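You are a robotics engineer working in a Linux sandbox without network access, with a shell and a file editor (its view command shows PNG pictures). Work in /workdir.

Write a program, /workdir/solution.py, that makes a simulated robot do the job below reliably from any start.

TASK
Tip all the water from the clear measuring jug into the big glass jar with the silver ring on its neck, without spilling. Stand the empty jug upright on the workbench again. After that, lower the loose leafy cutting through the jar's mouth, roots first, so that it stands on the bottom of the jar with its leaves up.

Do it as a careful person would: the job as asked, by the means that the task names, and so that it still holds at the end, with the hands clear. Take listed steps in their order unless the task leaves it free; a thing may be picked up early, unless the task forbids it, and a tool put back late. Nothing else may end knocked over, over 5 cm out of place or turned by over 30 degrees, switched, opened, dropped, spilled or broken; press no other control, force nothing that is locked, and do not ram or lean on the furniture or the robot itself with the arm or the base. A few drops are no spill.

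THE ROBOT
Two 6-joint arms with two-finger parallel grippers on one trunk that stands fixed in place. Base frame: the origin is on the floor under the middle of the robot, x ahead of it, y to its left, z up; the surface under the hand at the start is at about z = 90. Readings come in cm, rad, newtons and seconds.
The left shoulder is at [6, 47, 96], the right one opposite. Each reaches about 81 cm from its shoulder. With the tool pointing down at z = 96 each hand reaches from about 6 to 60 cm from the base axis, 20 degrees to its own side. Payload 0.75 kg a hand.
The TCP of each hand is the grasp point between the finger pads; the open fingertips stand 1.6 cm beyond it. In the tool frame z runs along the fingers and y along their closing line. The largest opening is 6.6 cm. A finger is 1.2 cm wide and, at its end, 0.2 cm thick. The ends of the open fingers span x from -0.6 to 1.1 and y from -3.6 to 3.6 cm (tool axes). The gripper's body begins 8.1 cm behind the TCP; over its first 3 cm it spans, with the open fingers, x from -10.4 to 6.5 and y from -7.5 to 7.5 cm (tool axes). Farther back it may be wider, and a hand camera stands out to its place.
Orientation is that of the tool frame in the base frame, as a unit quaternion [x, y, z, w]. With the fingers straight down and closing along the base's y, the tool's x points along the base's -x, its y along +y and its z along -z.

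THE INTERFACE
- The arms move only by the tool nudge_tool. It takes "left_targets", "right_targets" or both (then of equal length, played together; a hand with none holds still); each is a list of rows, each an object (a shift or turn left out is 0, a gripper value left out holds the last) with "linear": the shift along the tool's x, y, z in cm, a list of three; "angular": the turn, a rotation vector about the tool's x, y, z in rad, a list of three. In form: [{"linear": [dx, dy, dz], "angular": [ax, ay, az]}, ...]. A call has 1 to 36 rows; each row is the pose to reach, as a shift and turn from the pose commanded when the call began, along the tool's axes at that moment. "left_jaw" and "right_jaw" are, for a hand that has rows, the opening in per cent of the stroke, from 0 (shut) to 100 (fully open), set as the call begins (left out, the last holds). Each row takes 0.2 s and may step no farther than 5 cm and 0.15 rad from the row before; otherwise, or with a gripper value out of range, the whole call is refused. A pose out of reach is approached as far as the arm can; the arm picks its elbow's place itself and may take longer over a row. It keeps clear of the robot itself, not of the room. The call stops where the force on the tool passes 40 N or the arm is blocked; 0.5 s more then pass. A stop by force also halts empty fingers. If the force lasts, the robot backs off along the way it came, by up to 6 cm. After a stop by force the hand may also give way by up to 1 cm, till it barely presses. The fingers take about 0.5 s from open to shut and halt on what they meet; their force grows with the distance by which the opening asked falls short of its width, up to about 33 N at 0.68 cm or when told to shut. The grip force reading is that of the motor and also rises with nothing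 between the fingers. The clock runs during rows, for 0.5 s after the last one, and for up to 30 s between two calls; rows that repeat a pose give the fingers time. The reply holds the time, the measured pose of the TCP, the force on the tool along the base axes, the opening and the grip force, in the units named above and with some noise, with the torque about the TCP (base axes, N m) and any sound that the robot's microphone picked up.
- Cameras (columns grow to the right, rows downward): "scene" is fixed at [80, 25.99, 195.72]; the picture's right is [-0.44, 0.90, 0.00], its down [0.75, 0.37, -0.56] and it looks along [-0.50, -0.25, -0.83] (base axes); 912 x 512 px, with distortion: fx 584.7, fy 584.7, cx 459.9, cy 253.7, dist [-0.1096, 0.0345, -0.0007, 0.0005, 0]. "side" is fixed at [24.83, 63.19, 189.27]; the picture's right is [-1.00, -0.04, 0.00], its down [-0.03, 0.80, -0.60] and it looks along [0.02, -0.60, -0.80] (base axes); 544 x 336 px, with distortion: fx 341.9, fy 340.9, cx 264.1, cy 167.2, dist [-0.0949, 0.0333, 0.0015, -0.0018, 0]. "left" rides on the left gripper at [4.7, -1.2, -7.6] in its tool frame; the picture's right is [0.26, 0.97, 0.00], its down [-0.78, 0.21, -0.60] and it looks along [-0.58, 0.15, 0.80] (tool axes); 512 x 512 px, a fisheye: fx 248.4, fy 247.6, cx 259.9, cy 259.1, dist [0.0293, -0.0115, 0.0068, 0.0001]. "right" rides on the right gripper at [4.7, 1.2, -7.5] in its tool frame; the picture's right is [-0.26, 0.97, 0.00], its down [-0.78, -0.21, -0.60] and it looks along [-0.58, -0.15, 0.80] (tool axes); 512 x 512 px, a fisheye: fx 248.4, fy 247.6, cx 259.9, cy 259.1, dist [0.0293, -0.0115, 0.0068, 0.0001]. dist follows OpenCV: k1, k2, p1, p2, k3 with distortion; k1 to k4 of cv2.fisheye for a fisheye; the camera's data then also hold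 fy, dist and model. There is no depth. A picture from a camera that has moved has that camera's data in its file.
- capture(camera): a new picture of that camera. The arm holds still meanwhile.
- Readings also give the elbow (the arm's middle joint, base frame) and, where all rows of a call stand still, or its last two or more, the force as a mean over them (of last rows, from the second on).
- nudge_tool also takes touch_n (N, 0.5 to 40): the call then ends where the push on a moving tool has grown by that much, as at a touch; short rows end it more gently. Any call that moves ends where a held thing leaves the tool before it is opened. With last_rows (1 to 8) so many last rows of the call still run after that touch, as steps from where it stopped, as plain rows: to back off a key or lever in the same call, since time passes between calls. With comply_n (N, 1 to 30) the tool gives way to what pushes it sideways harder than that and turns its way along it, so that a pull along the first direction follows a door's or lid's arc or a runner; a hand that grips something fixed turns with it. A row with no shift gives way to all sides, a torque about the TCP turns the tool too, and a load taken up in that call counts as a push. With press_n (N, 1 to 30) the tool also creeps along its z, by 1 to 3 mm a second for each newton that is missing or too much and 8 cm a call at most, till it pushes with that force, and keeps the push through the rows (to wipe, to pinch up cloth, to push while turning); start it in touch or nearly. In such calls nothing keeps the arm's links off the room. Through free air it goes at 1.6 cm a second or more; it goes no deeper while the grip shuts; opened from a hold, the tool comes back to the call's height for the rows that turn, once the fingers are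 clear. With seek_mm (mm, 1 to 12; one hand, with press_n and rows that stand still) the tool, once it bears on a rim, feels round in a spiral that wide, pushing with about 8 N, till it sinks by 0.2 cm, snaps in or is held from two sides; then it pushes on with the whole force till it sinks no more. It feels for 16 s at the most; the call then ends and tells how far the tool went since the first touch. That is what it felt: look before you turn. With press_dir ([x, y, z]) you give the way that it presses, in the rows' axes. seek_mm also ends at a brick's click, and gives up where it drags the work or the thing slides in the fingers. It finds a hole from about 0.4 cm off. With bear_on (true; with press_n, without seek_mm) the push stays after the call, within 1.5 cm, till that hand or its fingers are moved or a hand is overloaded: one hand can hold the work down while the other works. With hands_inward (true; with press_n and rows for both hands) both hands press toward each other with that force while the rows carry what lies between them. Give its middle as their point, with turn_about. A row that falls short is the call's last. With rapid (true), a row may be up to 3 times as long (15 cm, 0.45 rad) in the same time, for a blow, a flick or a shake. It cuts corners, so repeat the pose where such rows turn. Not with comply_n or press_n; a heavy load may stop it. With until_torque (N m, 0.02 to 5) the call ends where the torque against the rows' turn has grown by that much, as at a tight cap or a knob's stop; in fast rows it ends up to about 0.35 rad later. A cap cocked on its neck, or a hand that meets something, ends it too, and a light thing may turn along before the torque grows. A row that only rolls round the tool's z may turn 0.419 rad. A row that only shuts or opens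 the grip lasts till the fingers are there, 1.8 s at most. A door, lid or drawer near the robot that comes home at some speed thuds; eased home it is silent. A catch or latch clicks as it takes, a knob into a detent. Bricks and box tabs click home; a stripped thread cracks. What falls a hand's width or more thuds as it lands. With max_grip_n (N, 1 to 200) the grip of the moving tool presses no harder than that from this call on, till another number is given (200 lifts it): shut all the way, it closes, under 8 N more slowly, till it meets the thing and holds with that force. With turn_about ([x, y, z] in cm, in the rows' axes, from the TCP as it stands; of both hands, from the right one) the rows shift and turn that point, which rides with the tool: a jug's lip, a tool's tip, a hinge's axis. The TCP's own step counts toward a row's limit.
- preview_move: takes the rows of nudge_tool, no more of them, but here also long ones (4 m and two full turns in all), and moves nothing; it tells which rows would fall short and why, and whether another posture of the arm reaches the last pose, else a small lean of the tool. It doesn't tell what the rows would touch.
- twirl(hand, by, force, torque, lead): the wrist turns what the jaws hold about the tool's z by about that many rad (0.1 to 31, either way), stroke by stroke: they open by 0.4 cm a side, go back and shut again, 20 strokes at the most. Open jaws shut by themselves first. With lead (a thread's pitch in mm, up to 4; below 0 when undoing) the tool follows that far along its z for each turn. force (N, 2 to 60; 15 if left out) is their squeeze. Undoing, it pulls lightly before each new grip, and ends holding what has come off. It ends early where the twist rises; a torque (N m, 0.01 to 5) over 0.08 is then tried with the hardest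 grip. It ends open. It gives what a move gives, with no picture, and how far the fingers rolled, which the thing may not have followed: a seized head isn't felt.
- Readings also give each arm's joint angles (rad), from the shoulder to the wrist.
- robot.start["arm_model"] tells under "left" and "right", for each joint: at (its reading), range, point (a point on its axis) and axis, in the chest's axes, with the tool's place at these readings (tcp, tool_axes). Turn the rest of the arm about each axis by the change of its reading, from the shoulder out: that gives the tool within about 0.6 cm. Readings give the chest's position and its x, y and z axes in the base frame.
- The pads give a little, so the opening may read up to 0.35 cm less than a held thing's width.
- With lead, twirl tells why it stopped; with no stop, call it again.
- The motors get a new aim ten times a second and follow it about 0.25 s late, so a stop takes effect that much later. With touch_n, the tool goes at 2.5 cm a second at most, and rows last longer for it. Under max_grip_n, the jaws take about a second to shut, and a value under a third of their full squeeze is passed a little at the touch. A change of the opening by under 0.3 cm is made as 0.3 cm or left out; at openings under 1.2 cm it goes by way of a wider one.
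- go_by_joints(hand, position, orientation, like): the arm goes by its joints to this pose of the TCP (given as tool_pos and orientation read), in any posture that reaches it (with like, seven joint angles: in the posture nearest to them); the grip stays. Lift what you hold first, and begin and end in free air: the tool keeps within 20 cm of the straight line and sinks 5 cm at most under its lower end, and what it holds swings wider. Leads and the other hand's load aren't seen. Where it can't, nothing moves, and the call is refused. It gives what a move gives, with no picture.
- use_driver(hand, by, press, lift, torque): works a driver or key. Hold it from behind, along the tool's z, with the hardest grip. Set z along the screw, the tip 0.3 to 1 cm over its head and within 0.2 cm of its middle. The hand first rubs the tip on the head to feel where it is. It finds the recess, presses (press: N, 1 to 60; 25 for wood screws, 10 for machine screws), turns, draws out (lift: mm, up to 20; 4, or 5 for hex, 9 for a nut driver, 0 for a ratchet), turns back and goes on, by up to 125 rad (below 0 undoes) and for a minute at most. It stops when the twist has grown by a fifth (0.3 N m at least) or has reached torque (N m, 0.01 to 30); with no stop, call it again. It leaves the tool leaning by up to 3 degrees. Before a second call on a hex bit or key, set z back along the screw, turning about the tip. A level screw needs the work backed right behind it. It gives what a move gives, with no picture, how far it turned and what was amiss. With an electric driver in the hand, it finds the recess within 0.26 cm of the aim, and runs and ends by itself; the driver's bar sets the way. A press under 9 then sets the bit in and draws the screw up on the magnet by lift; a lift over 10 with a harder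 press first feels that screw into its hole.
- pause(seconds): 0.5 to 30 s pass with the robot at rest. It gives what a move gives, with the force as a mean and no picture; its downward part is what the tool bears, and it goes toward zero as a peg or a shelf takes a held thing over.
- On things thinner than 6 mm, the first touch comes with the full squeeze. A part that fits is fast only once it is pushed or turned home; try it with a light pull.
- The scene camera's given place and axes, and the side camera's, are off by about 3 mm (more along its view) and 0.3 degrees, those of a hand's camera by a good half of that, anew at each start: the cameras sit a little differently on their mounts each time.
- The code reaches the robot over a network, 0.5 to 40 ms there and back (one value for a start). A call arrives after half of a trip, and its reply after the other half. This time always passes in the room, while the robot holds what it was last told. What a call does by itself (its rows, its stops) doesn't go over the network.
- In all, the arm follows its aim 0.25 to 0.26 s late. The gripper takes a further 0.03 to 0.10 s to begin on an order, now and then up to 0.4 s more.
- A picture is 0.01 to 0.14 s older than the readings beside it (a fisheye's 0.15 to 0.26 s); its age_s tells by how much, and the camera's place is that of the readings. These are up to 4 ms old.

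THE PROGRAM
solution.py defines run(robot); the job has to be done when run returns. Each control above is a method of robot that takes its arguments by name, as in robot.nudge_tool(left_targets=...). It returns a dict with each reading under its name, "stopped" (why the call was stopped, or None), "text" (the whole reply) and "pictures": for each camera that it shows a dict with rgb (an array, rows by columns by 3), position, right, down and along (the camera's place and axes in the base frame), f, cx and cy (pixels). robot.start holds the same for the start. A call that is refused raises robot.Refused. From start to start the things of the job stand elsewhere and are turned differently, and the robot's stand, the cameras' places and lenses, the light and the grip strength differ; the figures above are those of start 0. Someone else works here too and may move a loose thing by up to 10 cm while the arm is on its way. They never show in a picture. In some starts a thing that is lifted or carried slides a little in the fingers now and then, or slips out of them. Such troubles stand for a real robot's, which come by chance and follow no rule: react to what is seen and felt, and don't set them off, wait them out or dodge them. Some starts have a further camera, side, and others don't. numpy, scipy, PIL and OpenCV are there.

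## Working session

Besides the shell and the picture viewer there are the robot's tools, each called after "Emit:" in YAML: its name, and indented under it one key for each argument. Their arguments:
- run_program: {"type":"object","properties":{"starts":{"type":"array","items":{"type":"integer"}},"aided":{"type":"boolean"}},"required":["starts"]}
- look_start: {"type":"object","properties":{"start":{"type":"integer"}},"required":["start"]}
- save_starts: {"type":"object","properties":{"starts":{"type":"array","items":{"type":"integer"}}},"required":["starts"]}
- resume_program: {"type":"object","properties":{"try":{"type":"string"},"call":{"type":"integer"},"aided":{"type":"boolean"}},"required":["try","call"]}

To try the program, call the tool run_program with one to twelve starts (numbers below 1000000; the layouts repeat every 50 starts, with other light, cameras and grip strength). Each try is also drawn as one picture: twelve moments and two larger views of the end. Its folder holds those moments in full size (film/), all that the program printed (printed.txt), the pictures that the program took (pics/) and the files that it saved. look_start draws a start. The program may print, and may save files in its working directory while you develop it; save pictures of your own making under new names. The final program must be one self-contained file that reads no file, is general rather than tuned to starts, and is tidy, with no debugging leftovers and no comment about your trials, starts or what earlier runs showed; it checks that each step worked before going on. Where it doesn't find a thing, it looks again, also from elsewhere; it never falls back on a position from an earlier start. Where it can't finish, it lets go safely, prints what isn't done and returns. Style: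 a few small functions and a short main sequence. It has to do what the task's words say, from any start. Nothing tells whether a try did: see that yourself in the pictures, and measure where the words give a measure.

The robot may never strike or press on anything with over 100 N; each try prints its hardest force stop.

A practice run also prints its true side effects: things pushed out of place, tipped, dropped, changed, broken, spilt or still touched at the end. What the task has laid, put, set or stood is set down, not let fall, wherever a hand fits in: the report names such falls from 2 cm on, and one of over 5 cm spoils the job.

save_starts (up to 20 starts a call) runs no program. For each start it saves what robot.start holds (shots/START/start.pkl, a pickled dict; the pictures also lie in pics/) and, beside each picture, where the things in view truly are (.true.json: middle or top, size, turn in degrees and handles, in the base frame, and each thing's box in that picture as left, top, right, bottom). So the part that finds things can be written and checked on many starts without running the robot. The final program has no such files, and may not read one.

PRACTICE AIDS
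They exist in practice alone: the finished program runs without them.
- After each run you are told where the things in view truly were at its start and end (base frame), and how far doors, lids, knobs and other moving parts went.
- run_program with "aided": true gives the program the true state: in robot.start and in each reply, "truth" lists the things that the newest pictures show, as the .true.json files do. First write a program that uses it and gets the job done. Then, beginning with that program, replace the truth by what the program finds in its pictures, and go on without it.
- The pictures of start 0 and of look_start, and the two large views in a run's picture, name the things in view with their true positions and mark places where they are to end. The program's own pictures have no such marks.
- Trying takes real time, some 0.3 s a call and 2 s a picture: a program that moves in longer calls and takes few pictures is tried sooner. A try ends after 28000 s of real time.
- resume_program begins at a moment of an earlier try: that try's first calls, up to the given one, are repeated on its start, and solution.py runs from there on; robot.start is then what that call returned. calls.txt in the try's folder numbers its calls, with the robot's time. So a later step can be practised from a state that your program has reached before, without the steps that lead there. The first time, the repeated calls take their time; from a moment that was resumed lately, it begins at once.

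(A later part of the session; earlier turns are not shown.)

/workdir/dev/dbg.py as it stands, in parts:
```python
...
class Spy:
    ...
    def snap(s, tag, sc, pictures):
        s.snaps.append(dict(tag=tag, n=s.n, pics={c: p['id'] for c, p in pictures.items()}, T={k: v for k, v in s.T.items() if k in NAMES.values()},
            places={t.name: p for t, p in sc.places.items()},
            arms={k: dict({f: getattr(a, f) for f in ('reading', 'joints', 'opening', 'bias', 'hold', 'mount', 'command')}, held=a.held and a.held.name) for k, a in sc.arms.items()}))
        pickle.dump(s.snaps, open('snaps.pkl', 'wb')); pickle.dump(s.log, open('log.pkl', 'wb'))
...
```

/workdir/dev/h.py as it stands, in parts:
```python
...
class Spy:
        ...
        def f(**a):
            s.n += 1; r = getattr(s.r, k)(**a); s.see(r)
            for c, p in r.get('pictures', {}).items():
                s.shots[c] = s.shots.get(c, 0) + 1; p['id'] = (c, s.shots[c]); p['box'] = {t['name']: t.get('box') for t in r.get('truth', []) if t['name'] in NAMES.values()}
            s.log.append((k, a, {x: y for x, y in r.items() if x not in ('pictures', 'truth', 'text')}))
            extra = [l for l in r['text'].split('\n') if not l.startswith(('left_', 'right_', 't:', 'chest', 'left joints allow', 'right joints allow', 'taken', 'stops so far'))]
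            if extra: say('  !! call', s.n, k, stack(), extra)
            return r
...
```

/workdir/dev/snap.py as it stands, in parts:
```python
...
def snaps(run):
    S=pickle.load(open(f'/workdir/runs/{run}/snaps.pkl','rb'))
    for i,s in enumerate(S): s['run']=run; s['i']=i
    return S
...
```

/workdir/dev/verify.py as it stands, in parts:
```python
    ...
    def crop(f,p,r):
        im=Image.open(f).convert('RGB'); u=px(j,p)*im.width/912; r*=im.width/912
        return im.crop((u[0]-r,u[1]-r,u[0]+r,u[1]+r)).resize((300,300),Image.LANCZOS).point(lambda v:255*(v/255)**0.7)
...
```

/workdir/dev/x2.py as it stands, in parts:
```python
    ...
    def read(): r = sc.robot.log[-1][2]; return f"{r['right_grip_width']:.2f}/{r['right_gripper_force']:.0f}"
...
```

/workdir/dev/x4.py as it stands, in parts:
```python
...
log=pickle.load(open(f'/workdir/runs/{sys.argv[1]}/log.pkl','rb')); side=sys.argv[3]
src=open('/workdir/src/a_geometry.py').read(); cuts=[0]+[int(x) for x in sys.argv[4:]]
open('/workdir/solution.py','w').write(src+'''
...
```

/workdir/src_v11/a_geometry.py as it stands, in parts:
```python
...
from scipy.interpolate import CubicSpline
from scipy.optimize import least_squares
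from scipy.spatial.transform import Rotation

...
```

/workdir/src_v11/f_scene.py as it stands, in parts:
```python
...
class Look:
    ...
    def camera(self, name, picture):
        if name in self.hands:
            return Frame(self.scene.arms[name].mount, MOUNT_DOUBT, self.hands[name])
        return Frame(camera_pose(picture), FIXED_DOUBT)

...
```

View /workdir/pics/a.png

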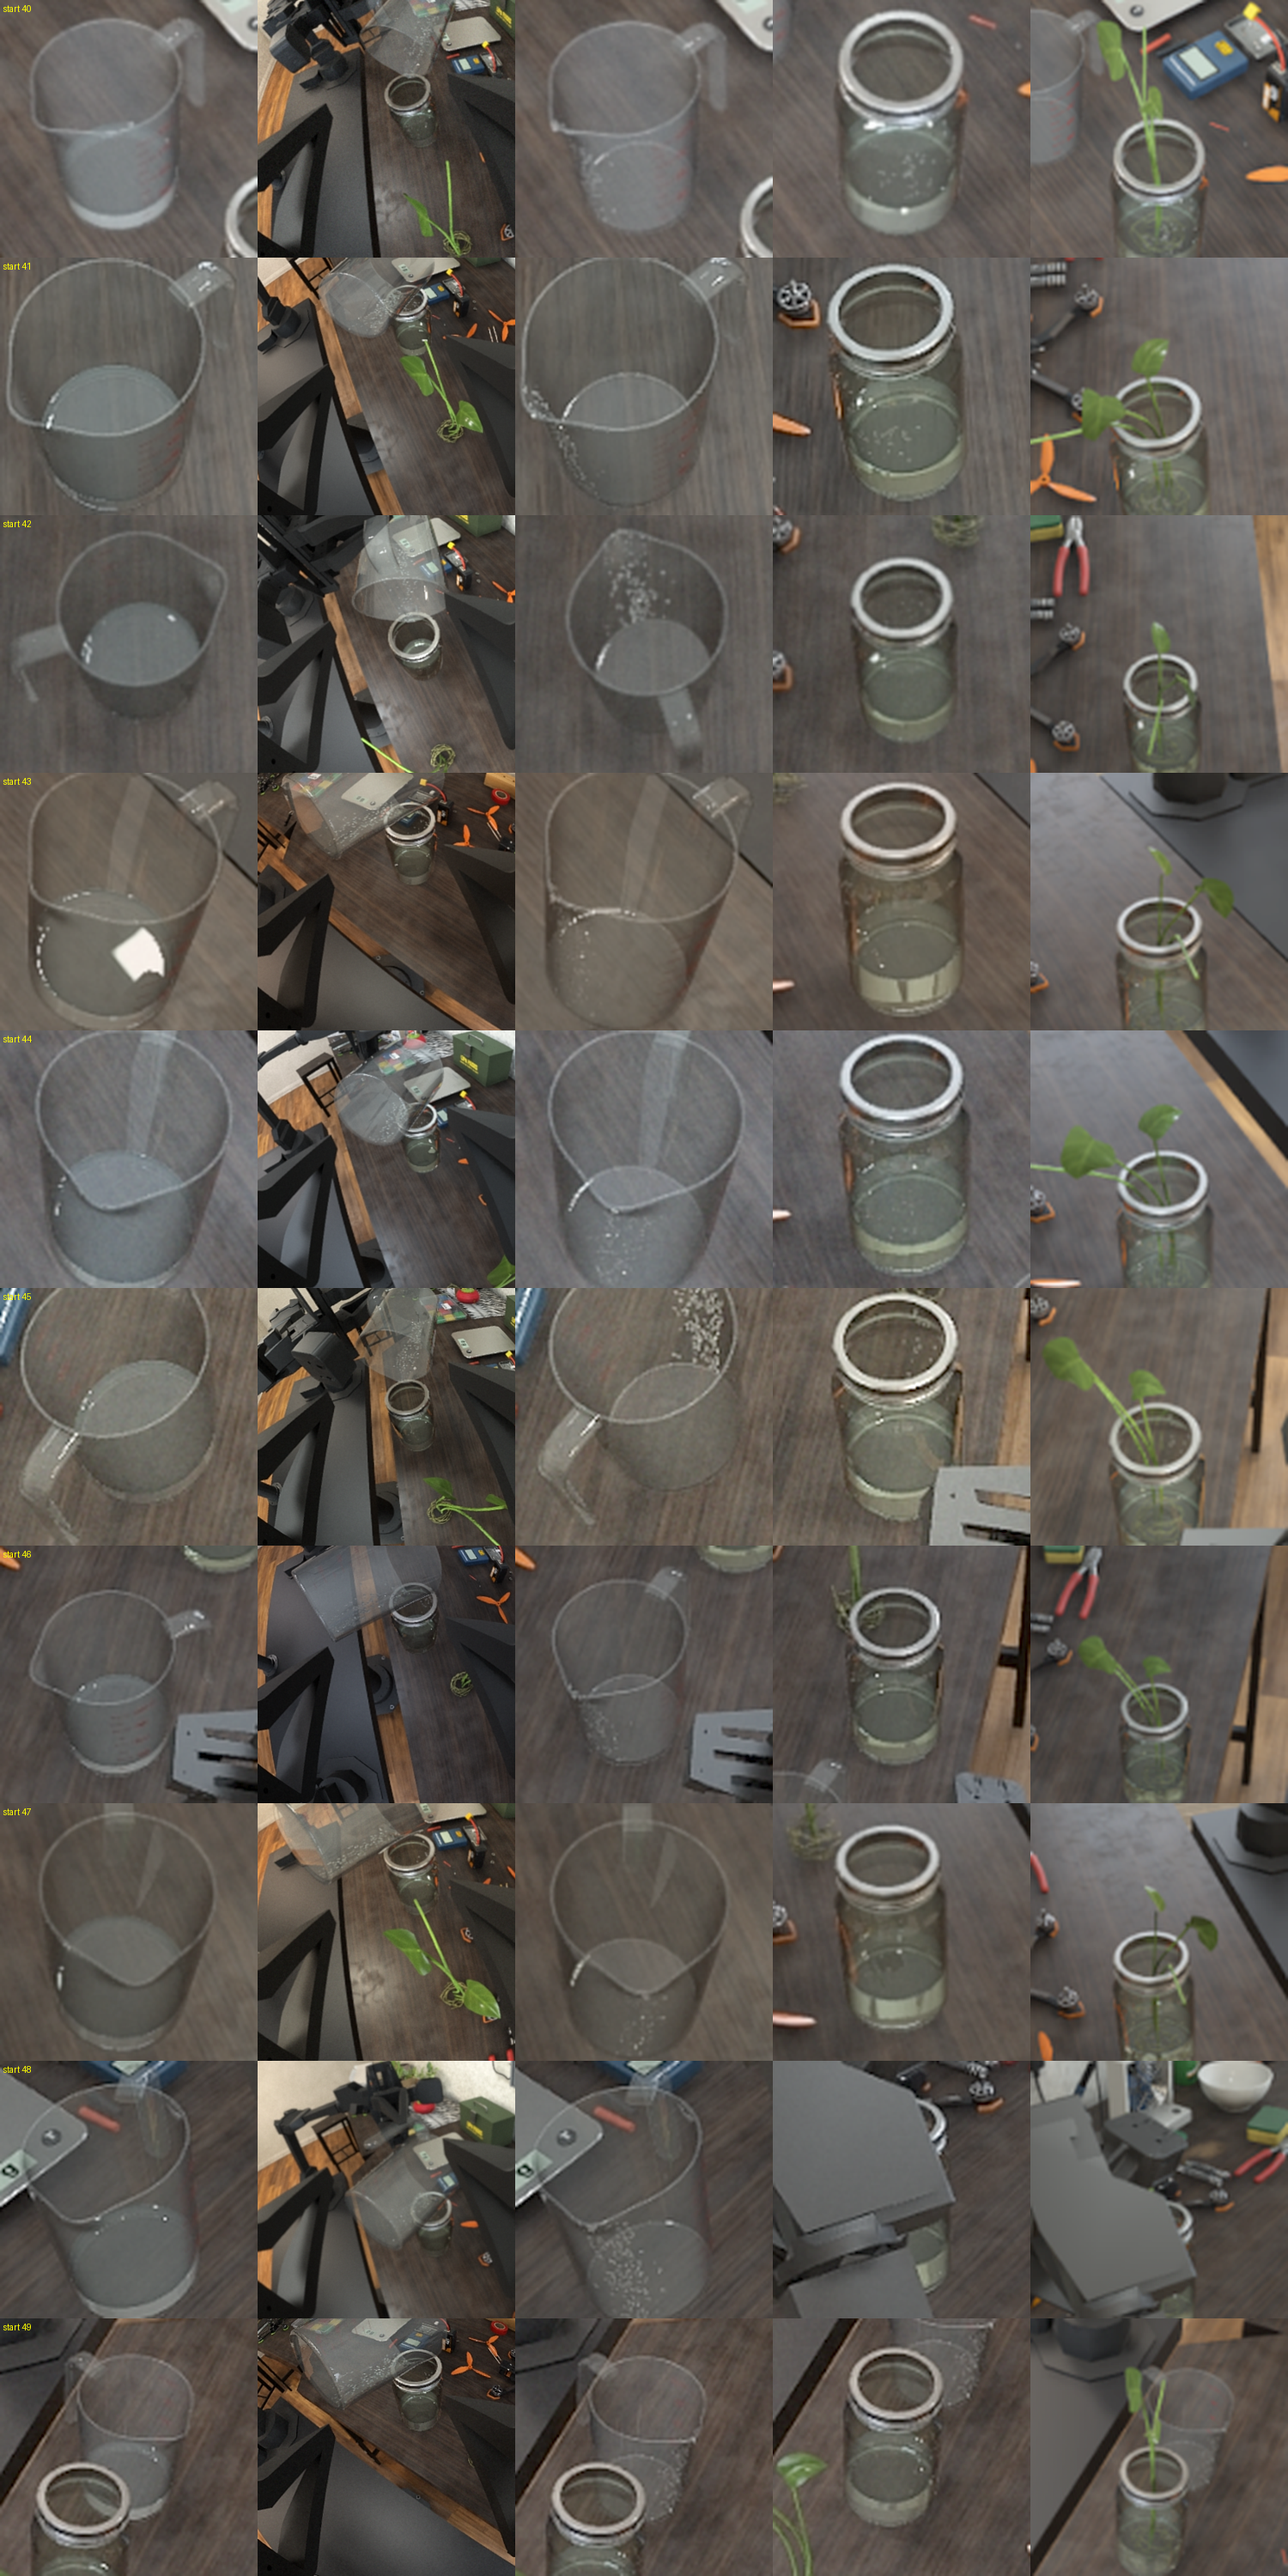

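View /workdir/runs/045_start49/film.png

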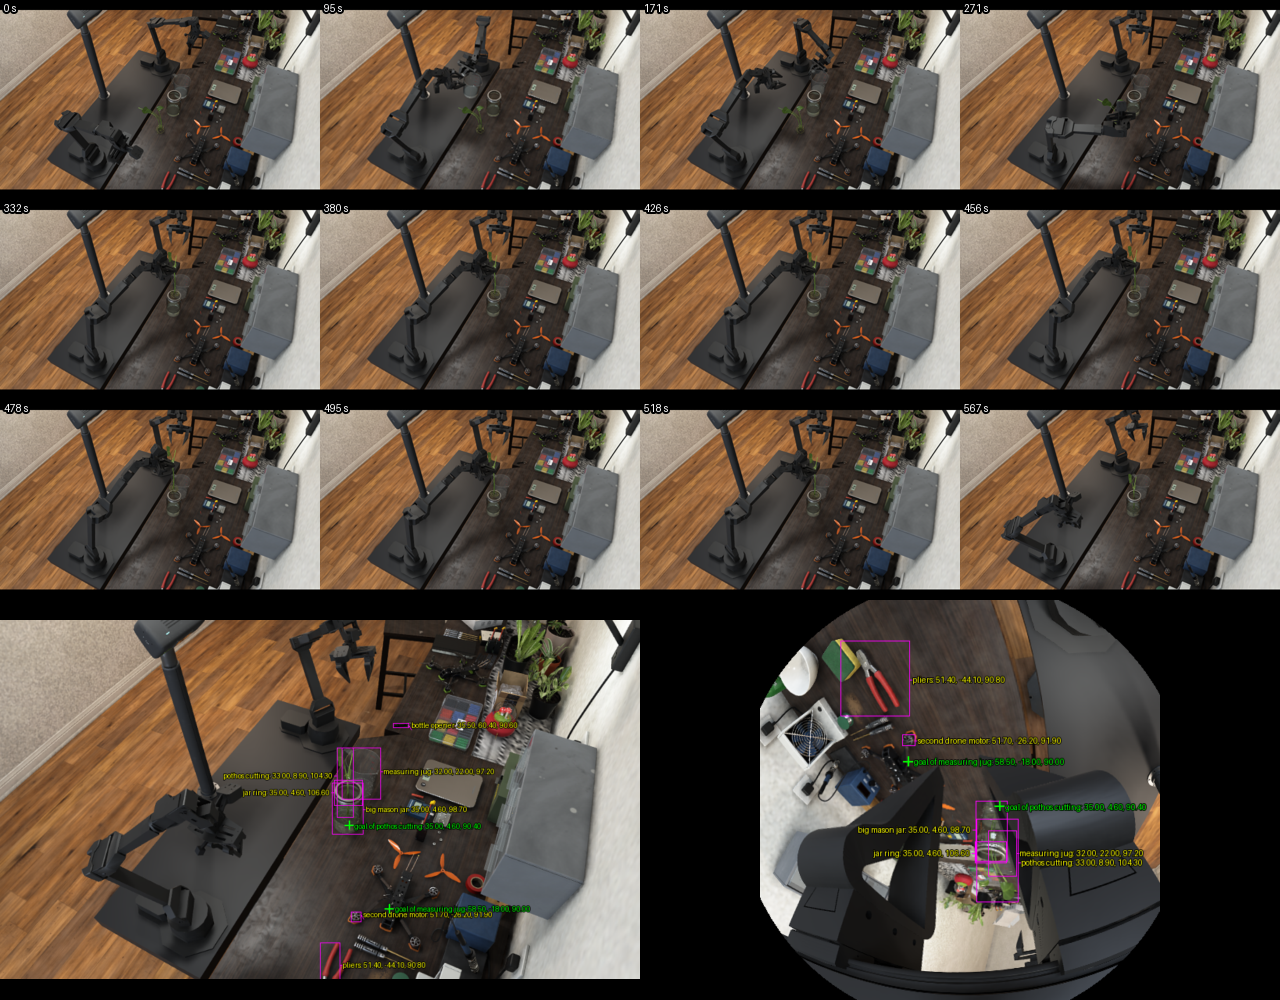

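```bash
cd /workdir && python - <<'E'
import glob,json,numpy as np
from PIL import Image,ImageDraw
d='runs/045_start49'
def pics(c): return sorted(glob.glob(f'{d}/pics/*_{c}.png'),key=lambda f:int(f.split('/')[-1].split('_')[0]))
calls=[l.split() for l in open(d+'/calls.txt') if l[0].isdigit()]
def idx(call): return sum(c[3]=='capture' for c in calls if int(c[0])<call)//3
S,L,R=pics('scene'),pics('left'),pics('right')
print(len(S),len(L),len(R),S[:3])
def px(j,p):
    q=np.array([j['right'],j['down'],j['along']])@(np.array(p)-j['position']); x=q[:2]/q[2]; return x*(1+j['dist'][0]*x@x)*j['f']+[j['cx'],j['cy']]
j=json.load(open(S[0][:-3]+'json')); u=px(j,[35,4.6,112])
rows=[]
for c in (223,229,424-1,429):
    n=idx(c)+1
    row=Image.new('RGB',(1500,500))
    row.paste(Image.open(S[n]).convert('RGB').crop((u[0]-75,u[1]-90,u[0]+75,u[1]+60)).resize((500,500),Image.LANCZOS).point(lambda v:255*(v/255)**0.7),(0,0))
    row.paste(Image.open(L[n]).convert('RGB').resize((500,500)),(500,0)); row.paste(Image.open(R[n]).convert('RGB').resize((500,500)),(1000,0))
    ImageDraw.Draw(row).text((4,4),f'{c} {S[n][-14:]}',fill='yellow'); rows.append(np.array(row))
Image.fromarray(np.vstack(rows)).save('pics/a.png')
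E
sed -n '118,195p' runs/045_start49/calls.txt | grep -v capture | tr '\n' ';'; cat dev/h.py | head -60
```

```text
69 69 69 ['runs/045_start49/pics/000_scene.png', 'runs/045_start49/pics/007_scene.png', 'runs/045_start49/pics/014_scene.png']
118 183.4 s nudge_tool;119 185.1 s nudge_tool;120 186.2 s nudge_tool;121 187.3 s nudge_tool;122 188.5 s nudge_tool;123 189.6 s nudge_tool;124 190.7 s nudge_tool;125 191.8 s nudge_tool;126 193.2 s nudge_tool;127 196.9 s nudge_tool;128 203.1 s nudge_tool;129 204.1 s pause;133 207.9 s pause;137 231.9 s nudge_tool;138 237.0 s nudge_tool;139 238.0 s pause;143 241.0 s nudge_tool;144 242.3 s nudge_tool;145 243.3 s pause;149 245.7 s nudge_tool;150 246.8 s pause;154 249.2 s nudge_tool;155 250.9 s nudge_tool;156 251.9 s pause;160 254.3 s nudge_tool;161 256.2 s nudge_tool;162 257.9 s nudge_tool;163 259.0 s pause;167 262.4 s nudge_tool;168 266.2 s nudge_tool;169 270.1 s nudge_tool;170 271.1 s pause;174 276.8 s nudge_tool;175 277.8 s pause;179 285.7 s nudge_tool;180 286.7 s pause;184 289.6 s pause;188 292.5 s nudge_tool;189 294.1 s nudge_tool;190 295.4 s nudge_tool;191 296.4 s pause;195 299.0 s nudge_tool;

# ---- debugging harness
import pickle, time, inspect
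def wrap(a): return (a + np.pi) % (2 * np.pi) - np.pi
np.set_printoptions(precision=2, suppress=True, linewidth=220)
NAMES = {JUG: 'measuring jug', JAR: 'big mason jar', CUTTING: 'pothos cutting'}
OFF = {JUG: (-1.5, 0, 0), JAR: (0, 0, 0), CUTTING: (4.55, 1.97, 0)}
MID = {JUG: 7.22, JAR: 8.7, CUTTING: 13.9}
def tpose(T, th, prior=None):
    t = T[NAMES[th]]
    if prior is None: return standing(t['centre'][0], t['centre'][1], 0 if th is JAR else t['yaw'] * DEG) @ shift(*OFF[th]) @ shift(z=t['foot_top_z'][0] - 90)
    c = -np.array(OFF[th], float) + [0, 0, MID[th]]
    def res(v):
        p = prior @ from_vector(v); r = list((place(p, c[None])[0] - t['centre']) / .03) + [(lean(p) / DEG - t['tilt']) / .5] + list(v[3:] / DEG / [1.0 if th is JUG else 5, 5, 5])
        if t['tilt'] < 60 and th is not JAR: r.append(wrap(heading(p) - t['yaw'] * DEG) / DEG / .5)
        if th is JUG: r += list((place(p, np.array([[9.6, 0, 8.0]]))[0] - t['handles'][0]) / .05)
        return r
    return prior @ from_vector(least_squares(res, np.full(6, 1e-3)).x)
def vec(p): v = to_vector(p); return np.r_[v[:3], v[3:] / DEG]
def sup(sights): return ' '.join(f'{t.name[:3]}/{c[0]}:{s.support:.2f}*{s.shown:.1f}' for (t, c), s in sights.items() if s.shown > .05)
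def stack(): return '>'.join(f.function for f in inspect.stack()[::-1] if f.function in ('pour', 'plant', 'stand_jug', 'fetch', 'grip', 'put_back', 'survey', 'let_go', 'turn_round'))
def say(*a): print(*a, file=open('log.txt', 'a'))
class Spy:
    def __init__(s, robot):
        s.r = robot; s.start = robot.start; s.Refused = robot.Refused; s.T = {}; s.n = 0; s.t = 0; s.see(robot.start); s.shots = {c: 0 for c in robot.start['pictures']}; s.snaps = []; s.log = []
    def see(s, r):
        for t in r.get('truth', []):
            if t['name'] in NAMES.values():
                old = s.T.get(t['name']); s.T[t['name']] = t
                if old and norm(np.subtract(old['centre'], t['centre'])) > .25 and not (SC and SC[0].holder({v: k for k, v in NAMES.items()}[t['name']])): say('  !! moved', s.n, t['name'], old['centre'], old['yaw'], '->', t['centre'], t['yaw'], 'tilt', t['tilt'])
        s.t = r.get('t', s.t)
    def __getattr__(s, k):
        def f(**a):
            s.n += 1; r = getattr(s.r, k)(**a); s.see(r)
            for c, p in r.get('pictures', {}).items():
                s.shots[c] = s.shots.get(c, 0) + 1; p['id'] = (c, s.shots[c]); p['box'] = {t['name']: t.get('box') for t in r.get('truth', []) if t['name'] in NAMES.values()}
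            s.log.append((k, a, {x: y for x, y in r.items() if x not in ('pictures', 'truth', 'text')}))
            extra = [l for l in r['text'].split('\n') if not l.startswith(('left_', 'right_', 't:', 'chest', 'left joints allow', 'right joints allow', 'taken', 'stops so far'))]
            if extra: say('  !! call', s.n, k, stack(), extra)
            return r
        return f
SC = []; _capture, _keep, _run, _init, _plan = Scene.capture, Look.keep, run, Scene.__init__, best_plan
def init(sc, robot): _init(sc, robot); SC.append(sc)
def capture(sc):
    P = _capture(sc); s = sc.robot
    s.snaps.append(dict(tag=stack(), n=s.n, pics={c: p['id'] for c, p in P.items()}, box={c: p['box'] for c, p in P.items()}, T=dict(s.T), places={t.name: p for t, p in sc.places.items()},
        arms={k: dict({f: getattr(a, f) for f in ('reading', 'joints', 'opening', 'bias', 'hold', 'mount', 'command')}, held=a.held and a.held.name) for k, a in sc.arms.items()}))
    pickle.dump(s.snaps, open('snaps.pkl', 'wb')); pickle.dump(s.log, open('log.pkl', 'wb'))
    return P
def keep(look):
    sc = look.scene; s = sc.robot; th = list(look.frames)[-1]; arm = look.frames[th].parent and sc.holder(th); before = sc.where(th) if arm else None
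    cheat = CHEAT and th is not CUTTING
    if not cheat: _keep(look)
    est = look.frames[th].pose(); txt = f'{len(s.snaps) - 1} n{s.n} t{s.t:.0f} {stack()} {sup(look.sights)} ev {look.evidence(th):.1f}'
    if NAMES[th] in s.T and NAMES[JAR] in s.T and JAR in look.frames:
        jar, tj = look.frames[JAR].pose()[:3, 3], tpose(s.T, JAR)[:3, 3]
        if arm:
            tr = tpose(s.T, th, before if th is JUG else est); pt = (LIP if th is JUG else np.zeros(3))[None]; rel = place(tr, pt)[0] - tj
            txt += f' | tilt {lean(tr) / DEG:.0f} true {rel} err {place(est, pt)[0] - jar - rel} was {place(before, pt)[0] - sc.places[JAR][:3, 3] - rel} rot {vec(inv(tr) @ est)[3:].round()} w {arm.opening}'
```

View /workdir/pics/a.png

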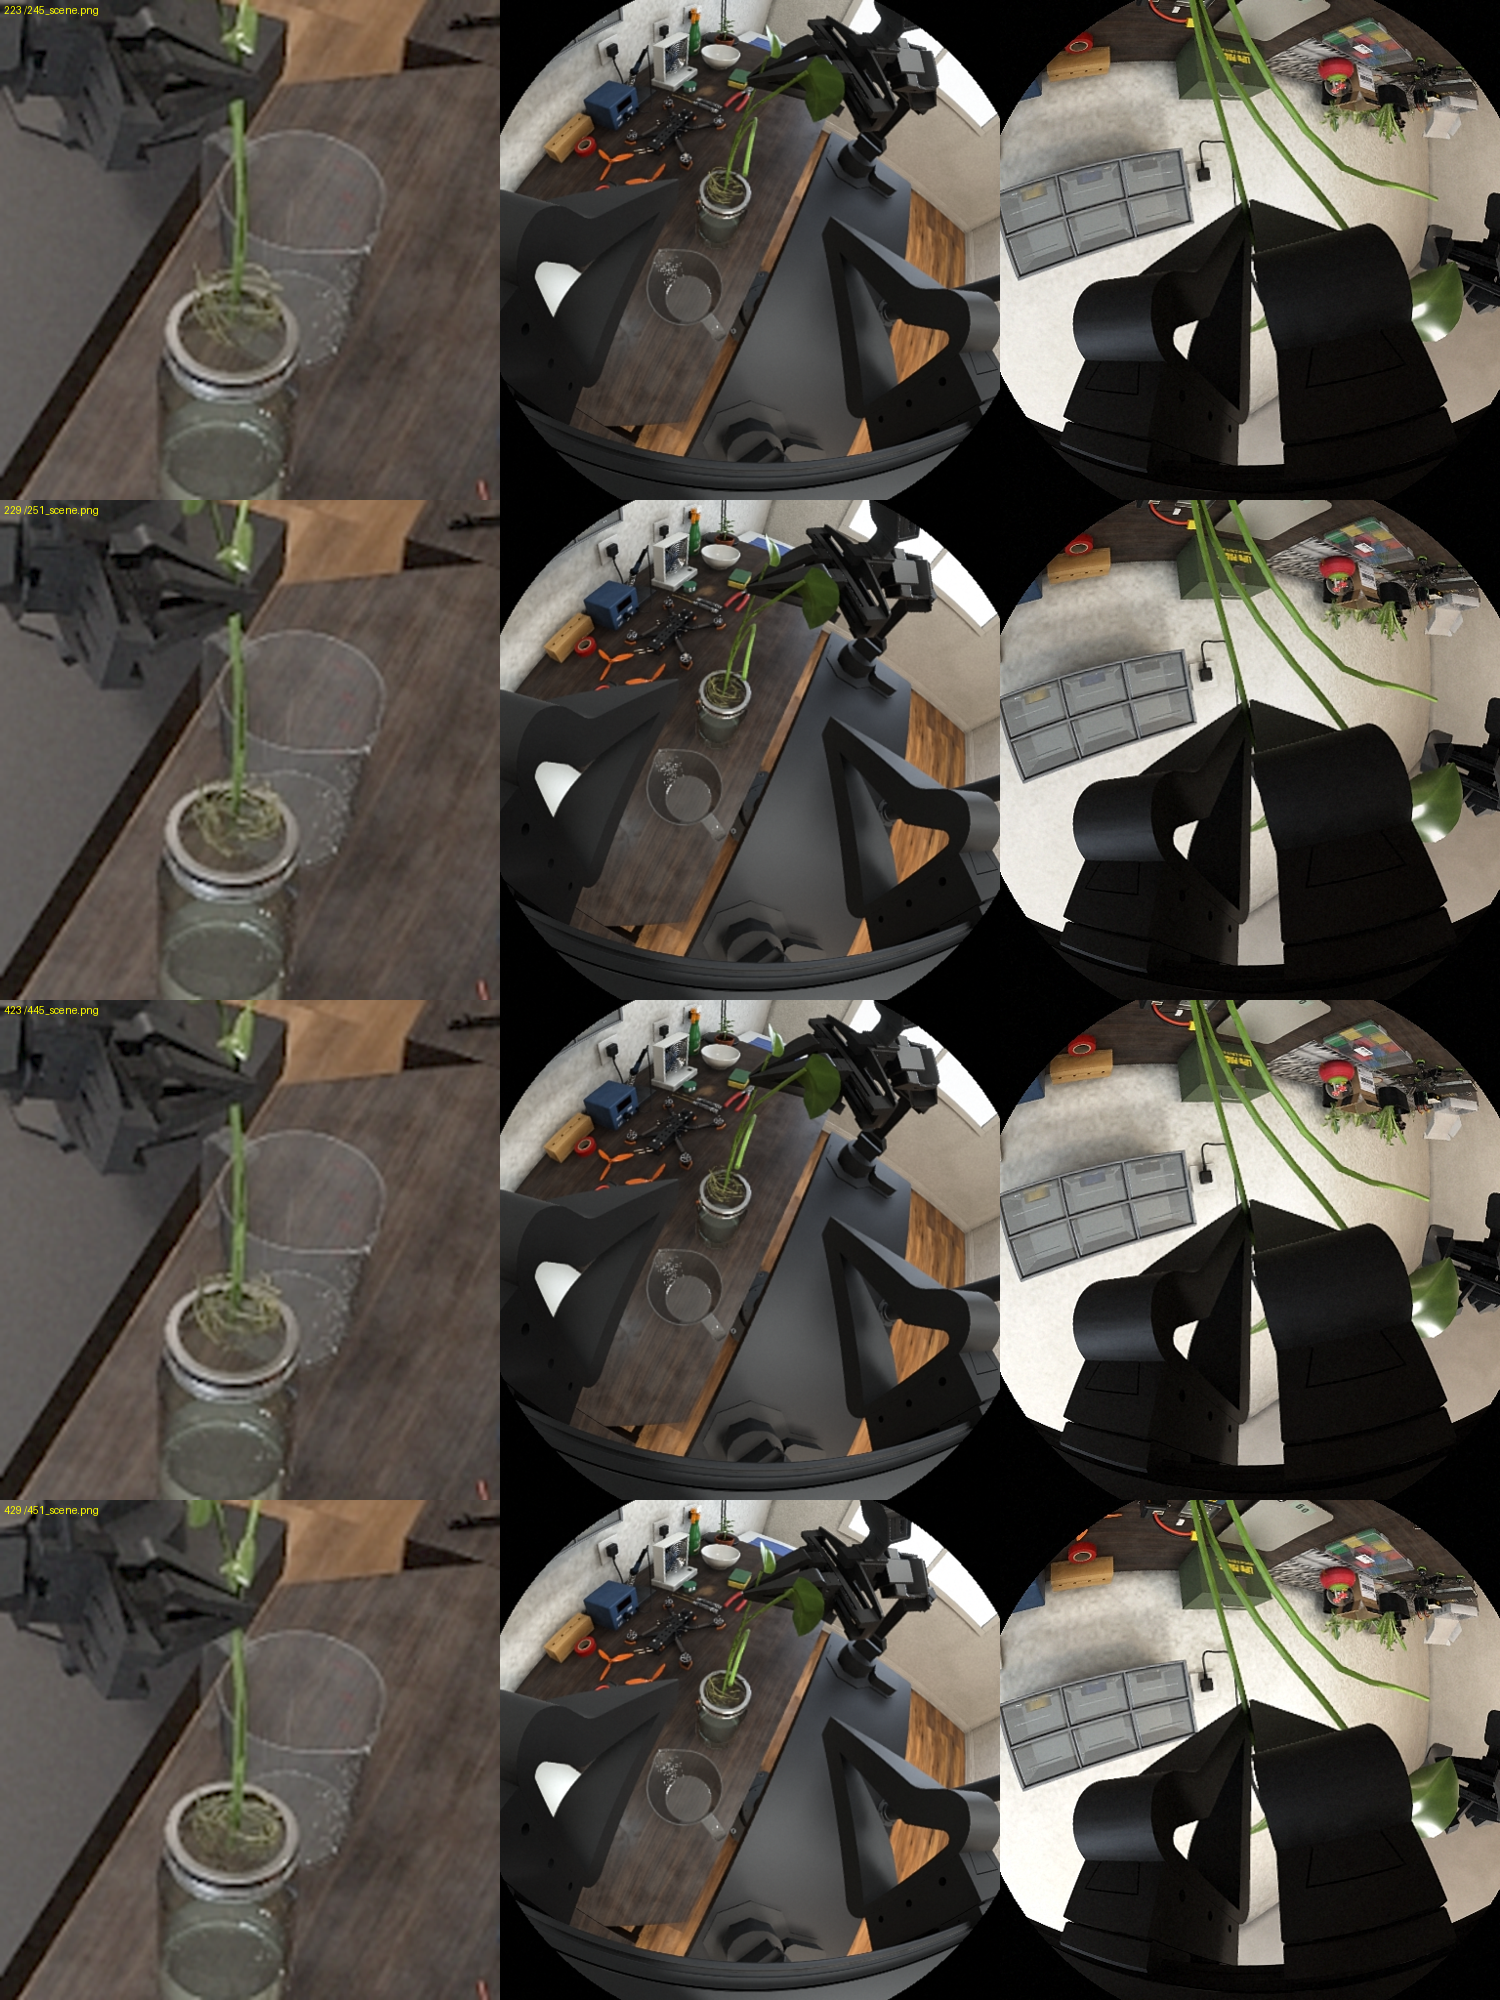

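```bash
cd /workdir && cat dev/mo2.py; sed -n 60,200p dev/h.py; cat dev/snap.py
```

```text
import re,glob,numpy as np
R=[]
for f in sorted(glob.glob('runs/0[2-9]*/log.txt')):
    if int(f[5:8])<26: continue
    E=[];S=[];U=[]
    for l in open(f):
        m=re.search(r' plant jar.*cut/s:(-?[\d.]+)\*([\d.]+).*true \[(.*?)\] err \[(.*?)\]',l)
        if not m: continue
        t=[float(x) for x in m[3].split()]; e=[float(x) for x in m[4].split()]
        if t[2]>16: E.append(np.hypot(*e[:2])); S.append(float(m[2])); U.append(float(m[1]))
    if E: R.append((np.mean(S),np.mean(U),np.mean(E),max(E),len(E),f[5:-8]))
R.sort()
for r in R[:22]: print('shown %.2f sup %.2f err mean %.2f max %.2f looks %d %s'%r)
A=np.array([r[:5] for r in R]); print(len(A))
for lo,hi in (0,.45),(.45,.65),(.65,.85),(.85,1.1):
    m=(A[:,0]>=lo)&(A[:,0]<hi); print(lo,hi,m.sum(),A[m,2:].mean(0).round(2))
            txt += f' | tilt {lean(tr) / DEG:.0f} true {rel} err {place(est, pt)[0] - jar - rel} was {place(before, pt)[0] - sc.places[JAR][:3, 3] - rel} rot {vec(inv(tr) @ est)[3:].round()} w {arm.opening}'
        else: txt += f' | err {vec(inv(tpose(s.T, th)) @ est)[[0, 1, 2, 5]]} jar {(jar - tj)[:2]}'
    txt += ' b ' + ' '.join(str(vec(inv(a.reading) @ look.hands[k].pose()).round(1)) for k, a in sc.arms.items() if look.hands[k].error.any() and (not arm or a is arm))
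    say(txt)
    if cheat:
        for t in look.frames:
            if not sc.holder(t): sc.places[t] = tpose(s.T, t)
    return look
def best_plan(*a):
    p = _plan(*a)
    if 'shifting_ways' not in [f.function for f in inspect.stack()]: say('  plan', a[1].thing.name, round(float(p.score), 2), p.score and (p.arm.side, p.grasp[:3, 3], round(-np.arcsin(p.grasp[2, 2]) / DEG), round(heading(p.way[-1] @ turn('y', lean(p.way[-1]))) / DEG)))
    return p
Scene.__init__, Scene.capture, Look.keep = init, capture, keep
if CHEAT:
    _cameras = Look.cameras
    Look.cameras = lambda look, th: list(look.views) if th is not CUTTING and 'find' not in [f.function for f in inspect.stack()] else _cameras(look, th)
_release = release
def release(sc, arm):
    s = sc.robot; th = arm.held
    if th and NAMES[th] in s.T: say('  release', th.name, 'est z %.2f' % (sc.where(th)[2, 3] - 90), 'true', s.T[NAMES[th]]['foot_top_z'][0] - 90, 'tilt', s.T[NAMES[th]]['tilt'], 'Fz', [r[arm.side + '_ft_force'][2] for k, a, r in s.log[-14:] if k == 'nudge_tool'])
    _release(sc, arm)
if 'plant' in MODE:
    def pour(scene): survey(scene, [JAR, JUG, CUTTING])
    def stand_jug(scene): pass
if 'moved' in MODE:
    _fetch, _post, DONE = fetch, post_lookout, set()
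    def fake(scene, th, key, away=None):
        if key in DONE: return
        DONE.add(key); rng = np.random.default_rng(int(scene.places[JAR][0, 3] * 10) + len(DONE))
        for _ in range(200):
            a = rng.uniform(0, 6.28); p = shift(*(rng.uniform(4, 10) * np.array([np.cos(a), np.sin(a)]))) @ scene.places[th] @ turn('z', 0 if th is JAR else rng.uniform(-.5, .5))
            if 28 < p[0, 3] < 52 and all(gap(place_balls(p, th.balls), place_balls(scene.where(t), t.balls)) > 2 for t in scene.places if t is not th):
                if away is None or norm((scene.places[th] - away)[:2, 3]) > norm((p - away)[:2, 3]) - 2: break
        say('  !! FAKE', th.name, (scene.places[th] - p)[:2, 3]); scene.places[th] = p
    def fetch(scene, job):
        fake(scene, job.thing, job.thing.name, shift(*SHOULDER['left' if job is POUR else 'right'])); return _fetch(scene, job)
    def post_lookout(scene, job, plan):
        _post(scene, job, plan)
    _job_plan = job_plan
    def job_plan(scene, job, start=None):
        if scene.holder(job.thing): fake(scene, JAR, job.thing.name + 'jar')
        return _job_plan(scene, job, start)
def run(robot):
    t = time.time(); spy = Spy(robot); _run(spy); say('end', spy.n, 't', spy.t, 'real', round(time.time() - t), [(t['centre'], t['yaw'], t['tilt']) for t in spy.T.values()])
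if 'drop' in MODE:
    _carry, _fetch2, DROP = carry, fetch, {}
    def fetch(scene, job):
        DROP.setdefault('n', 0); return _fetch2(scene, job)
    def carry(arm, poses, pace=CAREFUL):
        poses = np.reshape(poses, (-1, 4, 4))
        if arm.held is CUTTING and 'done' not in DROP and len(poses) > 3 and pace is CAREFUL:
            sc = SC[0]; rng = np.random.default_rng(int(abs(sc.eye[0]) * 1000) + DROP['n']); DROP['n'] += 1
            far = [i for i in range(len(poses)) if norm((poses[i] - sc.places[JAR])[:2, 3]) > 8.5]
            if far and (len(far) < len(poses) or rng.random() < .6):
                i = rng.choice(far); _carry(arm, poses[:i + 1], pace); DROP['done'] = 1
                say('  !! DROP at', sc.where(CUTTING)[:3, 3], heading(sc.where(CUTTING)) / DEG, 'jar', sc.places[JAR][:2, 3]); arm.jaws(1.5); arm.jaws(0); arm.slipped = True
                if 'look' in MODE:
                    arm.follow(arm.pose @ shift(z=-7)); arm.held = None; del sc.places[CUTTING]
                    for p in SURVEYS: park(sc, p); sc.capture()
                    say('end', [(t['centre'], t['yaw'], t['tilt']) for t in sc.robot.T.values()]); raise KeyboardInterrupt
                raise Trouble('dropped on purpose')
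        _carry(arm, poses, pace)
    _run2 = run
    def run(robot):
        try: _run2(robot)
        except KeyboardInterrupt: pass
import os; os.environ['OMP_NUM_THREADS']=os.environ['OPENBLAS_NUM_THREADS']='1'
import cv2; cv2.setNumThreads(1)
import glob as _g, pickle, json, sys
for _f in sorted(_g.glob('/workdir/src/[a-z]_*.py')): exec(compile(open(_f).read(),_f,'exec'))
_h=open('/workdir/dev/h.py').read(); exec(_h[:_h.index('def stack')])
BY={t.name:t for t in NAMES}
def snaps(run):
    S=pickle.load(open(f'/workdir/runs/{run}/snaps.pkl','rb'))
    for i,s in enumerate(S): s['run']=run; s['i']=i
    return S
def pic(run,pid):
    f=sorted(_g.glob(f'/workdir/runs/{run}/pics/*_{pid[0]}.png'))[pid[1]]
    p=json.load(open(f[:-3]+'json')); p['rgb']=cv2.imread(f)[...,::-1]; return p
def restore(s):
    sc=Scene.__new__(Scene); sc.arms={}; sc.places={BY[k]:v for k,v in s['places'].items()}
    for k,d in s['arms'].items():
        a=Arm.__new__(Arm); a.__dict__.update(d); a.side=k; a.measured=np.inf; a.looks=0; a.held=BY.get(d['held']); sc.arms[k]=a
    n=int(s['run'][:3]); fix=(shift(.1,-.15) if n<16 else shift(.2,-.5) if n<19 else np.eye(4))@(shift(-.12,.22) if n<22 else np.eye(4))
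    if CUTTING in sc.places: sc.places[CUTTING]=sc.places[CUTTING]@fix
    for a in sc.arms.values():
        if a.held is CUTTING: a.hold=a.hold@fix
    P={c:pic(s['run'],i) for c,i in s['pics'].items()}; sc.eye=np.array(P['scene']['position']) if 'scene' in P else None
    return sc,P
def draw(sights,rgb,S=400,pad=12,gain=1.3,box=None,full=False):
    U=np.vstack([s.view.pixels(place(s.local(),s.lines.points)) for s in sights]); U=np.clip(U,0,sights[0].view.size)
    lo,hi=U.min(0),U.max(0); c=(lo+hi)/2; h=(hi-lo).max()/2+pad
    if full: c=sights[0].view.size/2; h=256
    k=S/(2*h); M=np.array([[k,0,-(c[0]-h)*k],[0,k,-(c[1]-h)*k]])
    o=np.clip(cv2.warpAffine(np.ascontiguousarray(rgb[...,::-1]),M,(S,S),flags=cv2.INTER_CUBIC)*float(gain),0,255).astype(np.uint8)
    for s in sights:
        P=place(s.local(),s.lines.points); w=np.zeros(len(P))
        if s.marks: w[s.marks[0]]=s.marks[3]*(1+s.view.trace(s.lines,s.local())[2][s.marks[0]]/4)
        for p,v,ww in zip((s.view.pixels(P)-(c-h))*k,s.view.sees(P),w):
            cv2.circle(o,(int(round(p[0]*16)),int(round(p[1]*16))),14,((0,255,0) if ww>.6 else (0,0,255)) if v else (255,0,0),-1,cv2.LINE_AA,4)
    if box: a,b=(np.reshape(box,(2,2))-(c-h))*k; cv2.rectangle(o,tuple(int(x) for x in a),tuple(int(x) for x in b),(255,0,255),1)
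    return o
def label(o,t): cv2.putText(o,t,(3,14),0,.45,(0,255,255),1,cv2.LINE_AA); return o
def sheet(ims,n,name='a'):
    ims=list(ims)
    while len(ims)%n: ims.append(ims[0]*0)
    cv2.imwrite('/workdir/pics/'+name+'.png',np.vstack([np.hstack(ims[i:i+n]) for i in range(0,len(ims),n)]))
def relook(s,th,truth=False):
    sc,P=restore(s)
    for t in NAMES:
        if t not in sc.places or (truth and not sc.holder(t)): sc.places[t]=tpose(s['T'],t)
    return Look(sc,P,[JAR,th] if th is not JAR else [JAR]),P
def show(run,items,n=4,S=380,**kw):
    SS=snaps(run); ims=[]
    for i,th,cams in items:
        L,P=relook(SS[i],th)
        for c in cams:
            c={'s':'scene','l':'left','r':'right'}[c]; X=[L.sights[th,c]]+([L.sights[JAR,c]] if L.sights[JAR,c].shown>.5 and th is not JAR else [])
            ims.append(label(draw(X,P[c]['rgb'],S,box=SS[i]['box'][c].get(NAMES[th]),**kw),f"{i} {c} "+' '.join(f'{x.support:.2f}' for x in X)))
    sheet(ims,n); return ims
```

```bash
cd /workdir && cat > dev/mo4.py <<'E'
"""Error at the mouth against the horizontal crossing of scene and lookout camera."""
exec(open('/workdir/dev/snap.py').read())
import re,glob
R=[]
for f in sorted(glob.glob('runs/0[2-9]*/log.txt')):
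    if int(f[5:8])<26: continue
    run=f[5:-8]; E=[];I=[];S=[];LS=[]
    for l in open(f):
        m=re.search(r'^(\d+) .* plant jar.*cut/s:(-?[\d.]+)\*([\d.]+).*true \[(.*?)\] err \[(.*?)\]',l)
        if not m: continue
        t=[float(x) for x in m[4].split()]; e=[float(x) for x in m[5].split()]
        if t[2]>16: E.append(e[:2]); I.append(int(m[1])); S.append(float(m[3]))
    if not E: continue
    try: s=snaps(run)[I[0]]
    except Exception: continue
    eye=np.array(json.load(open(f'runs/{run}/pics/000_scene.json'))['position']); jar=s['places']['jar'][:3,3]+[0,0,24]
    free=[a for a in s['arms'].values() if not a['held']][0]; cam=(free['reading']@free['mount'])[:3,3]
    hold=[a for a in s['arms'].values() if a['held']][0]; hc=(hold['reading']@hold['mount'])[:3,3]
    a,b,c=(eye-jar)[:2],(cam-jar)[:2],(hc-jar)[:2]; a,b,c=a/norm(a),b/norm(b),c/norm(c)
    e=np.mean(E,0)
    cr=lambda u,v: abs(u[0]*v[1]-u[1]*v[0])
    R.append((cr(a,b),np.mean(S),np.mean(norm(E,axis=1)),abs(e@b),cr(e,b),len(E),norm(cam-jar),cr(b,c),run))
R.sort()
A=np.array([r[:-1] for r in R]); print(len(A))
for lo,hi in (0,.2),(.2,.4),(.4,.6),(.6,.8),(.8,1.1):
    m=(A[:,0]>=lo)&(A[:,0]<hi)&(A[:,1]>.65); print(lo,hi,m.sum(),'err, along, across, looks, dist',A[m,2:7].mean(0).round(2),'max',A[m,2].max(initial=0).round(2))
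for r in sorted(R,key=lambda r:-r[5])[:14]: print('cross %.2f shown %.2f err %.2f along %.2f across %.2f looks %d dist %.0f crosshand %.2f %s'%r)
E
python dev/mo4.py
```

```text
55
0 0.2 4 err, along, across, looks, dist [ 0.14  0.05  0.05  4.75 41.09] max 0.21
0.2 0.4 3 err, along, across, looks, dist [ 0.18  0.09  0.08  4.   30.83] max 0.3
0.4 0.6 4 err, along, across, looks, dist [ 0.16  0.06  0.08  4.   33.11] max 0.2
0.6 0.8 8 err, along, across, looks, dist [ 0.13  0.06  0.06  4.   28.71] max 0.2
0.8 1.1 27 err, along, across, looks, dist [ 0.15  0.05  0.08  4.67 29.22] max 0.31
cross 0.90 shown 0.10 err 0.34 along 0.32 across 0.03 looks 36 dist 28 crosshand 0.96 039_start116
cross 0.78 shown 0.38 err 1.48 along 1.46 across 0.13 looks 9 dist 43 crosshand 0.90 042_start150
cross 0.20 shown 1.00 err 0.05 along 0.01 across 0.01 looks 8 dist 43 crosshand 0.95 039_start121
cross 0.82 shown 0.91 err 0.20 along 0.03 across 0.11 looks 8 dist 42 crosshand 0.12 044_start159
cross 0.90 shown 0.10 err 0.28 along 0.26 across 0.06 looks 8 dist 28 crosshand 0.96 040_start116
cross 0.93 shown 0.74 err 0.24 along 0.10 across 0.20 looks 8 dist 28 crosshand 0.98 040_start127
cross 0.94 shown 1.00 err 0.09 along 0.00 across 0.05 looks 8 dist 28 crosshand 0.92 043_start160
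cross 0.99 shown 1.00 err 0.13 along 0.07 across 0.01 looks 8 dist 28 crosshand 0.97 044_start205
cross 1.00 shown 1.00 err 0.12 along 0.07 across 0.04 looks 8 dist 28 crosshand 1.00 039_start117
cross 0.08 shown 1.00 err 0.21 along 0.14 across 0.06 looks 4 dist 35 crosshand 0.97 038_start32
cross 0.19 shown 1.00 err 0.14 along 0.05 across 0.09 looks 4 dist 43 crosshand 0.91 034_start78
cross 0.20 shown 0.57 err 0.13 along 0.04 across 0.07 looks 4 dist 28 crosshand 0.87 034_start75
cross 0.29 shown 1.00 err 0.30 along 0.22 across 0.18 looks 4 dist 35 crosshand 0.95 039_start119
cross 0.32 shown 0.70 err 0.10 along 0.05 across 0.04 looks 4 dist 29 crosshand 0.96 040_start125
```

```bash
cd /workdir && python - <<'E'
import re
s=open('src/a_geometry.py').read(); s=s.replace('from scipy.optimize import least_squares\n',''); open('src/a_geometry.py','w').write(s)
h=open('dev/h.py').read()
if 'import least_squares' not in h: open('dev/h.py','w').write(h.replace('import pickle, time, inspect','import pickle, time, inspect\nfrom scipy.optimize import least_squares',1))
E
./mk.sh 0 plant
```

```text
1368 solution.py
```

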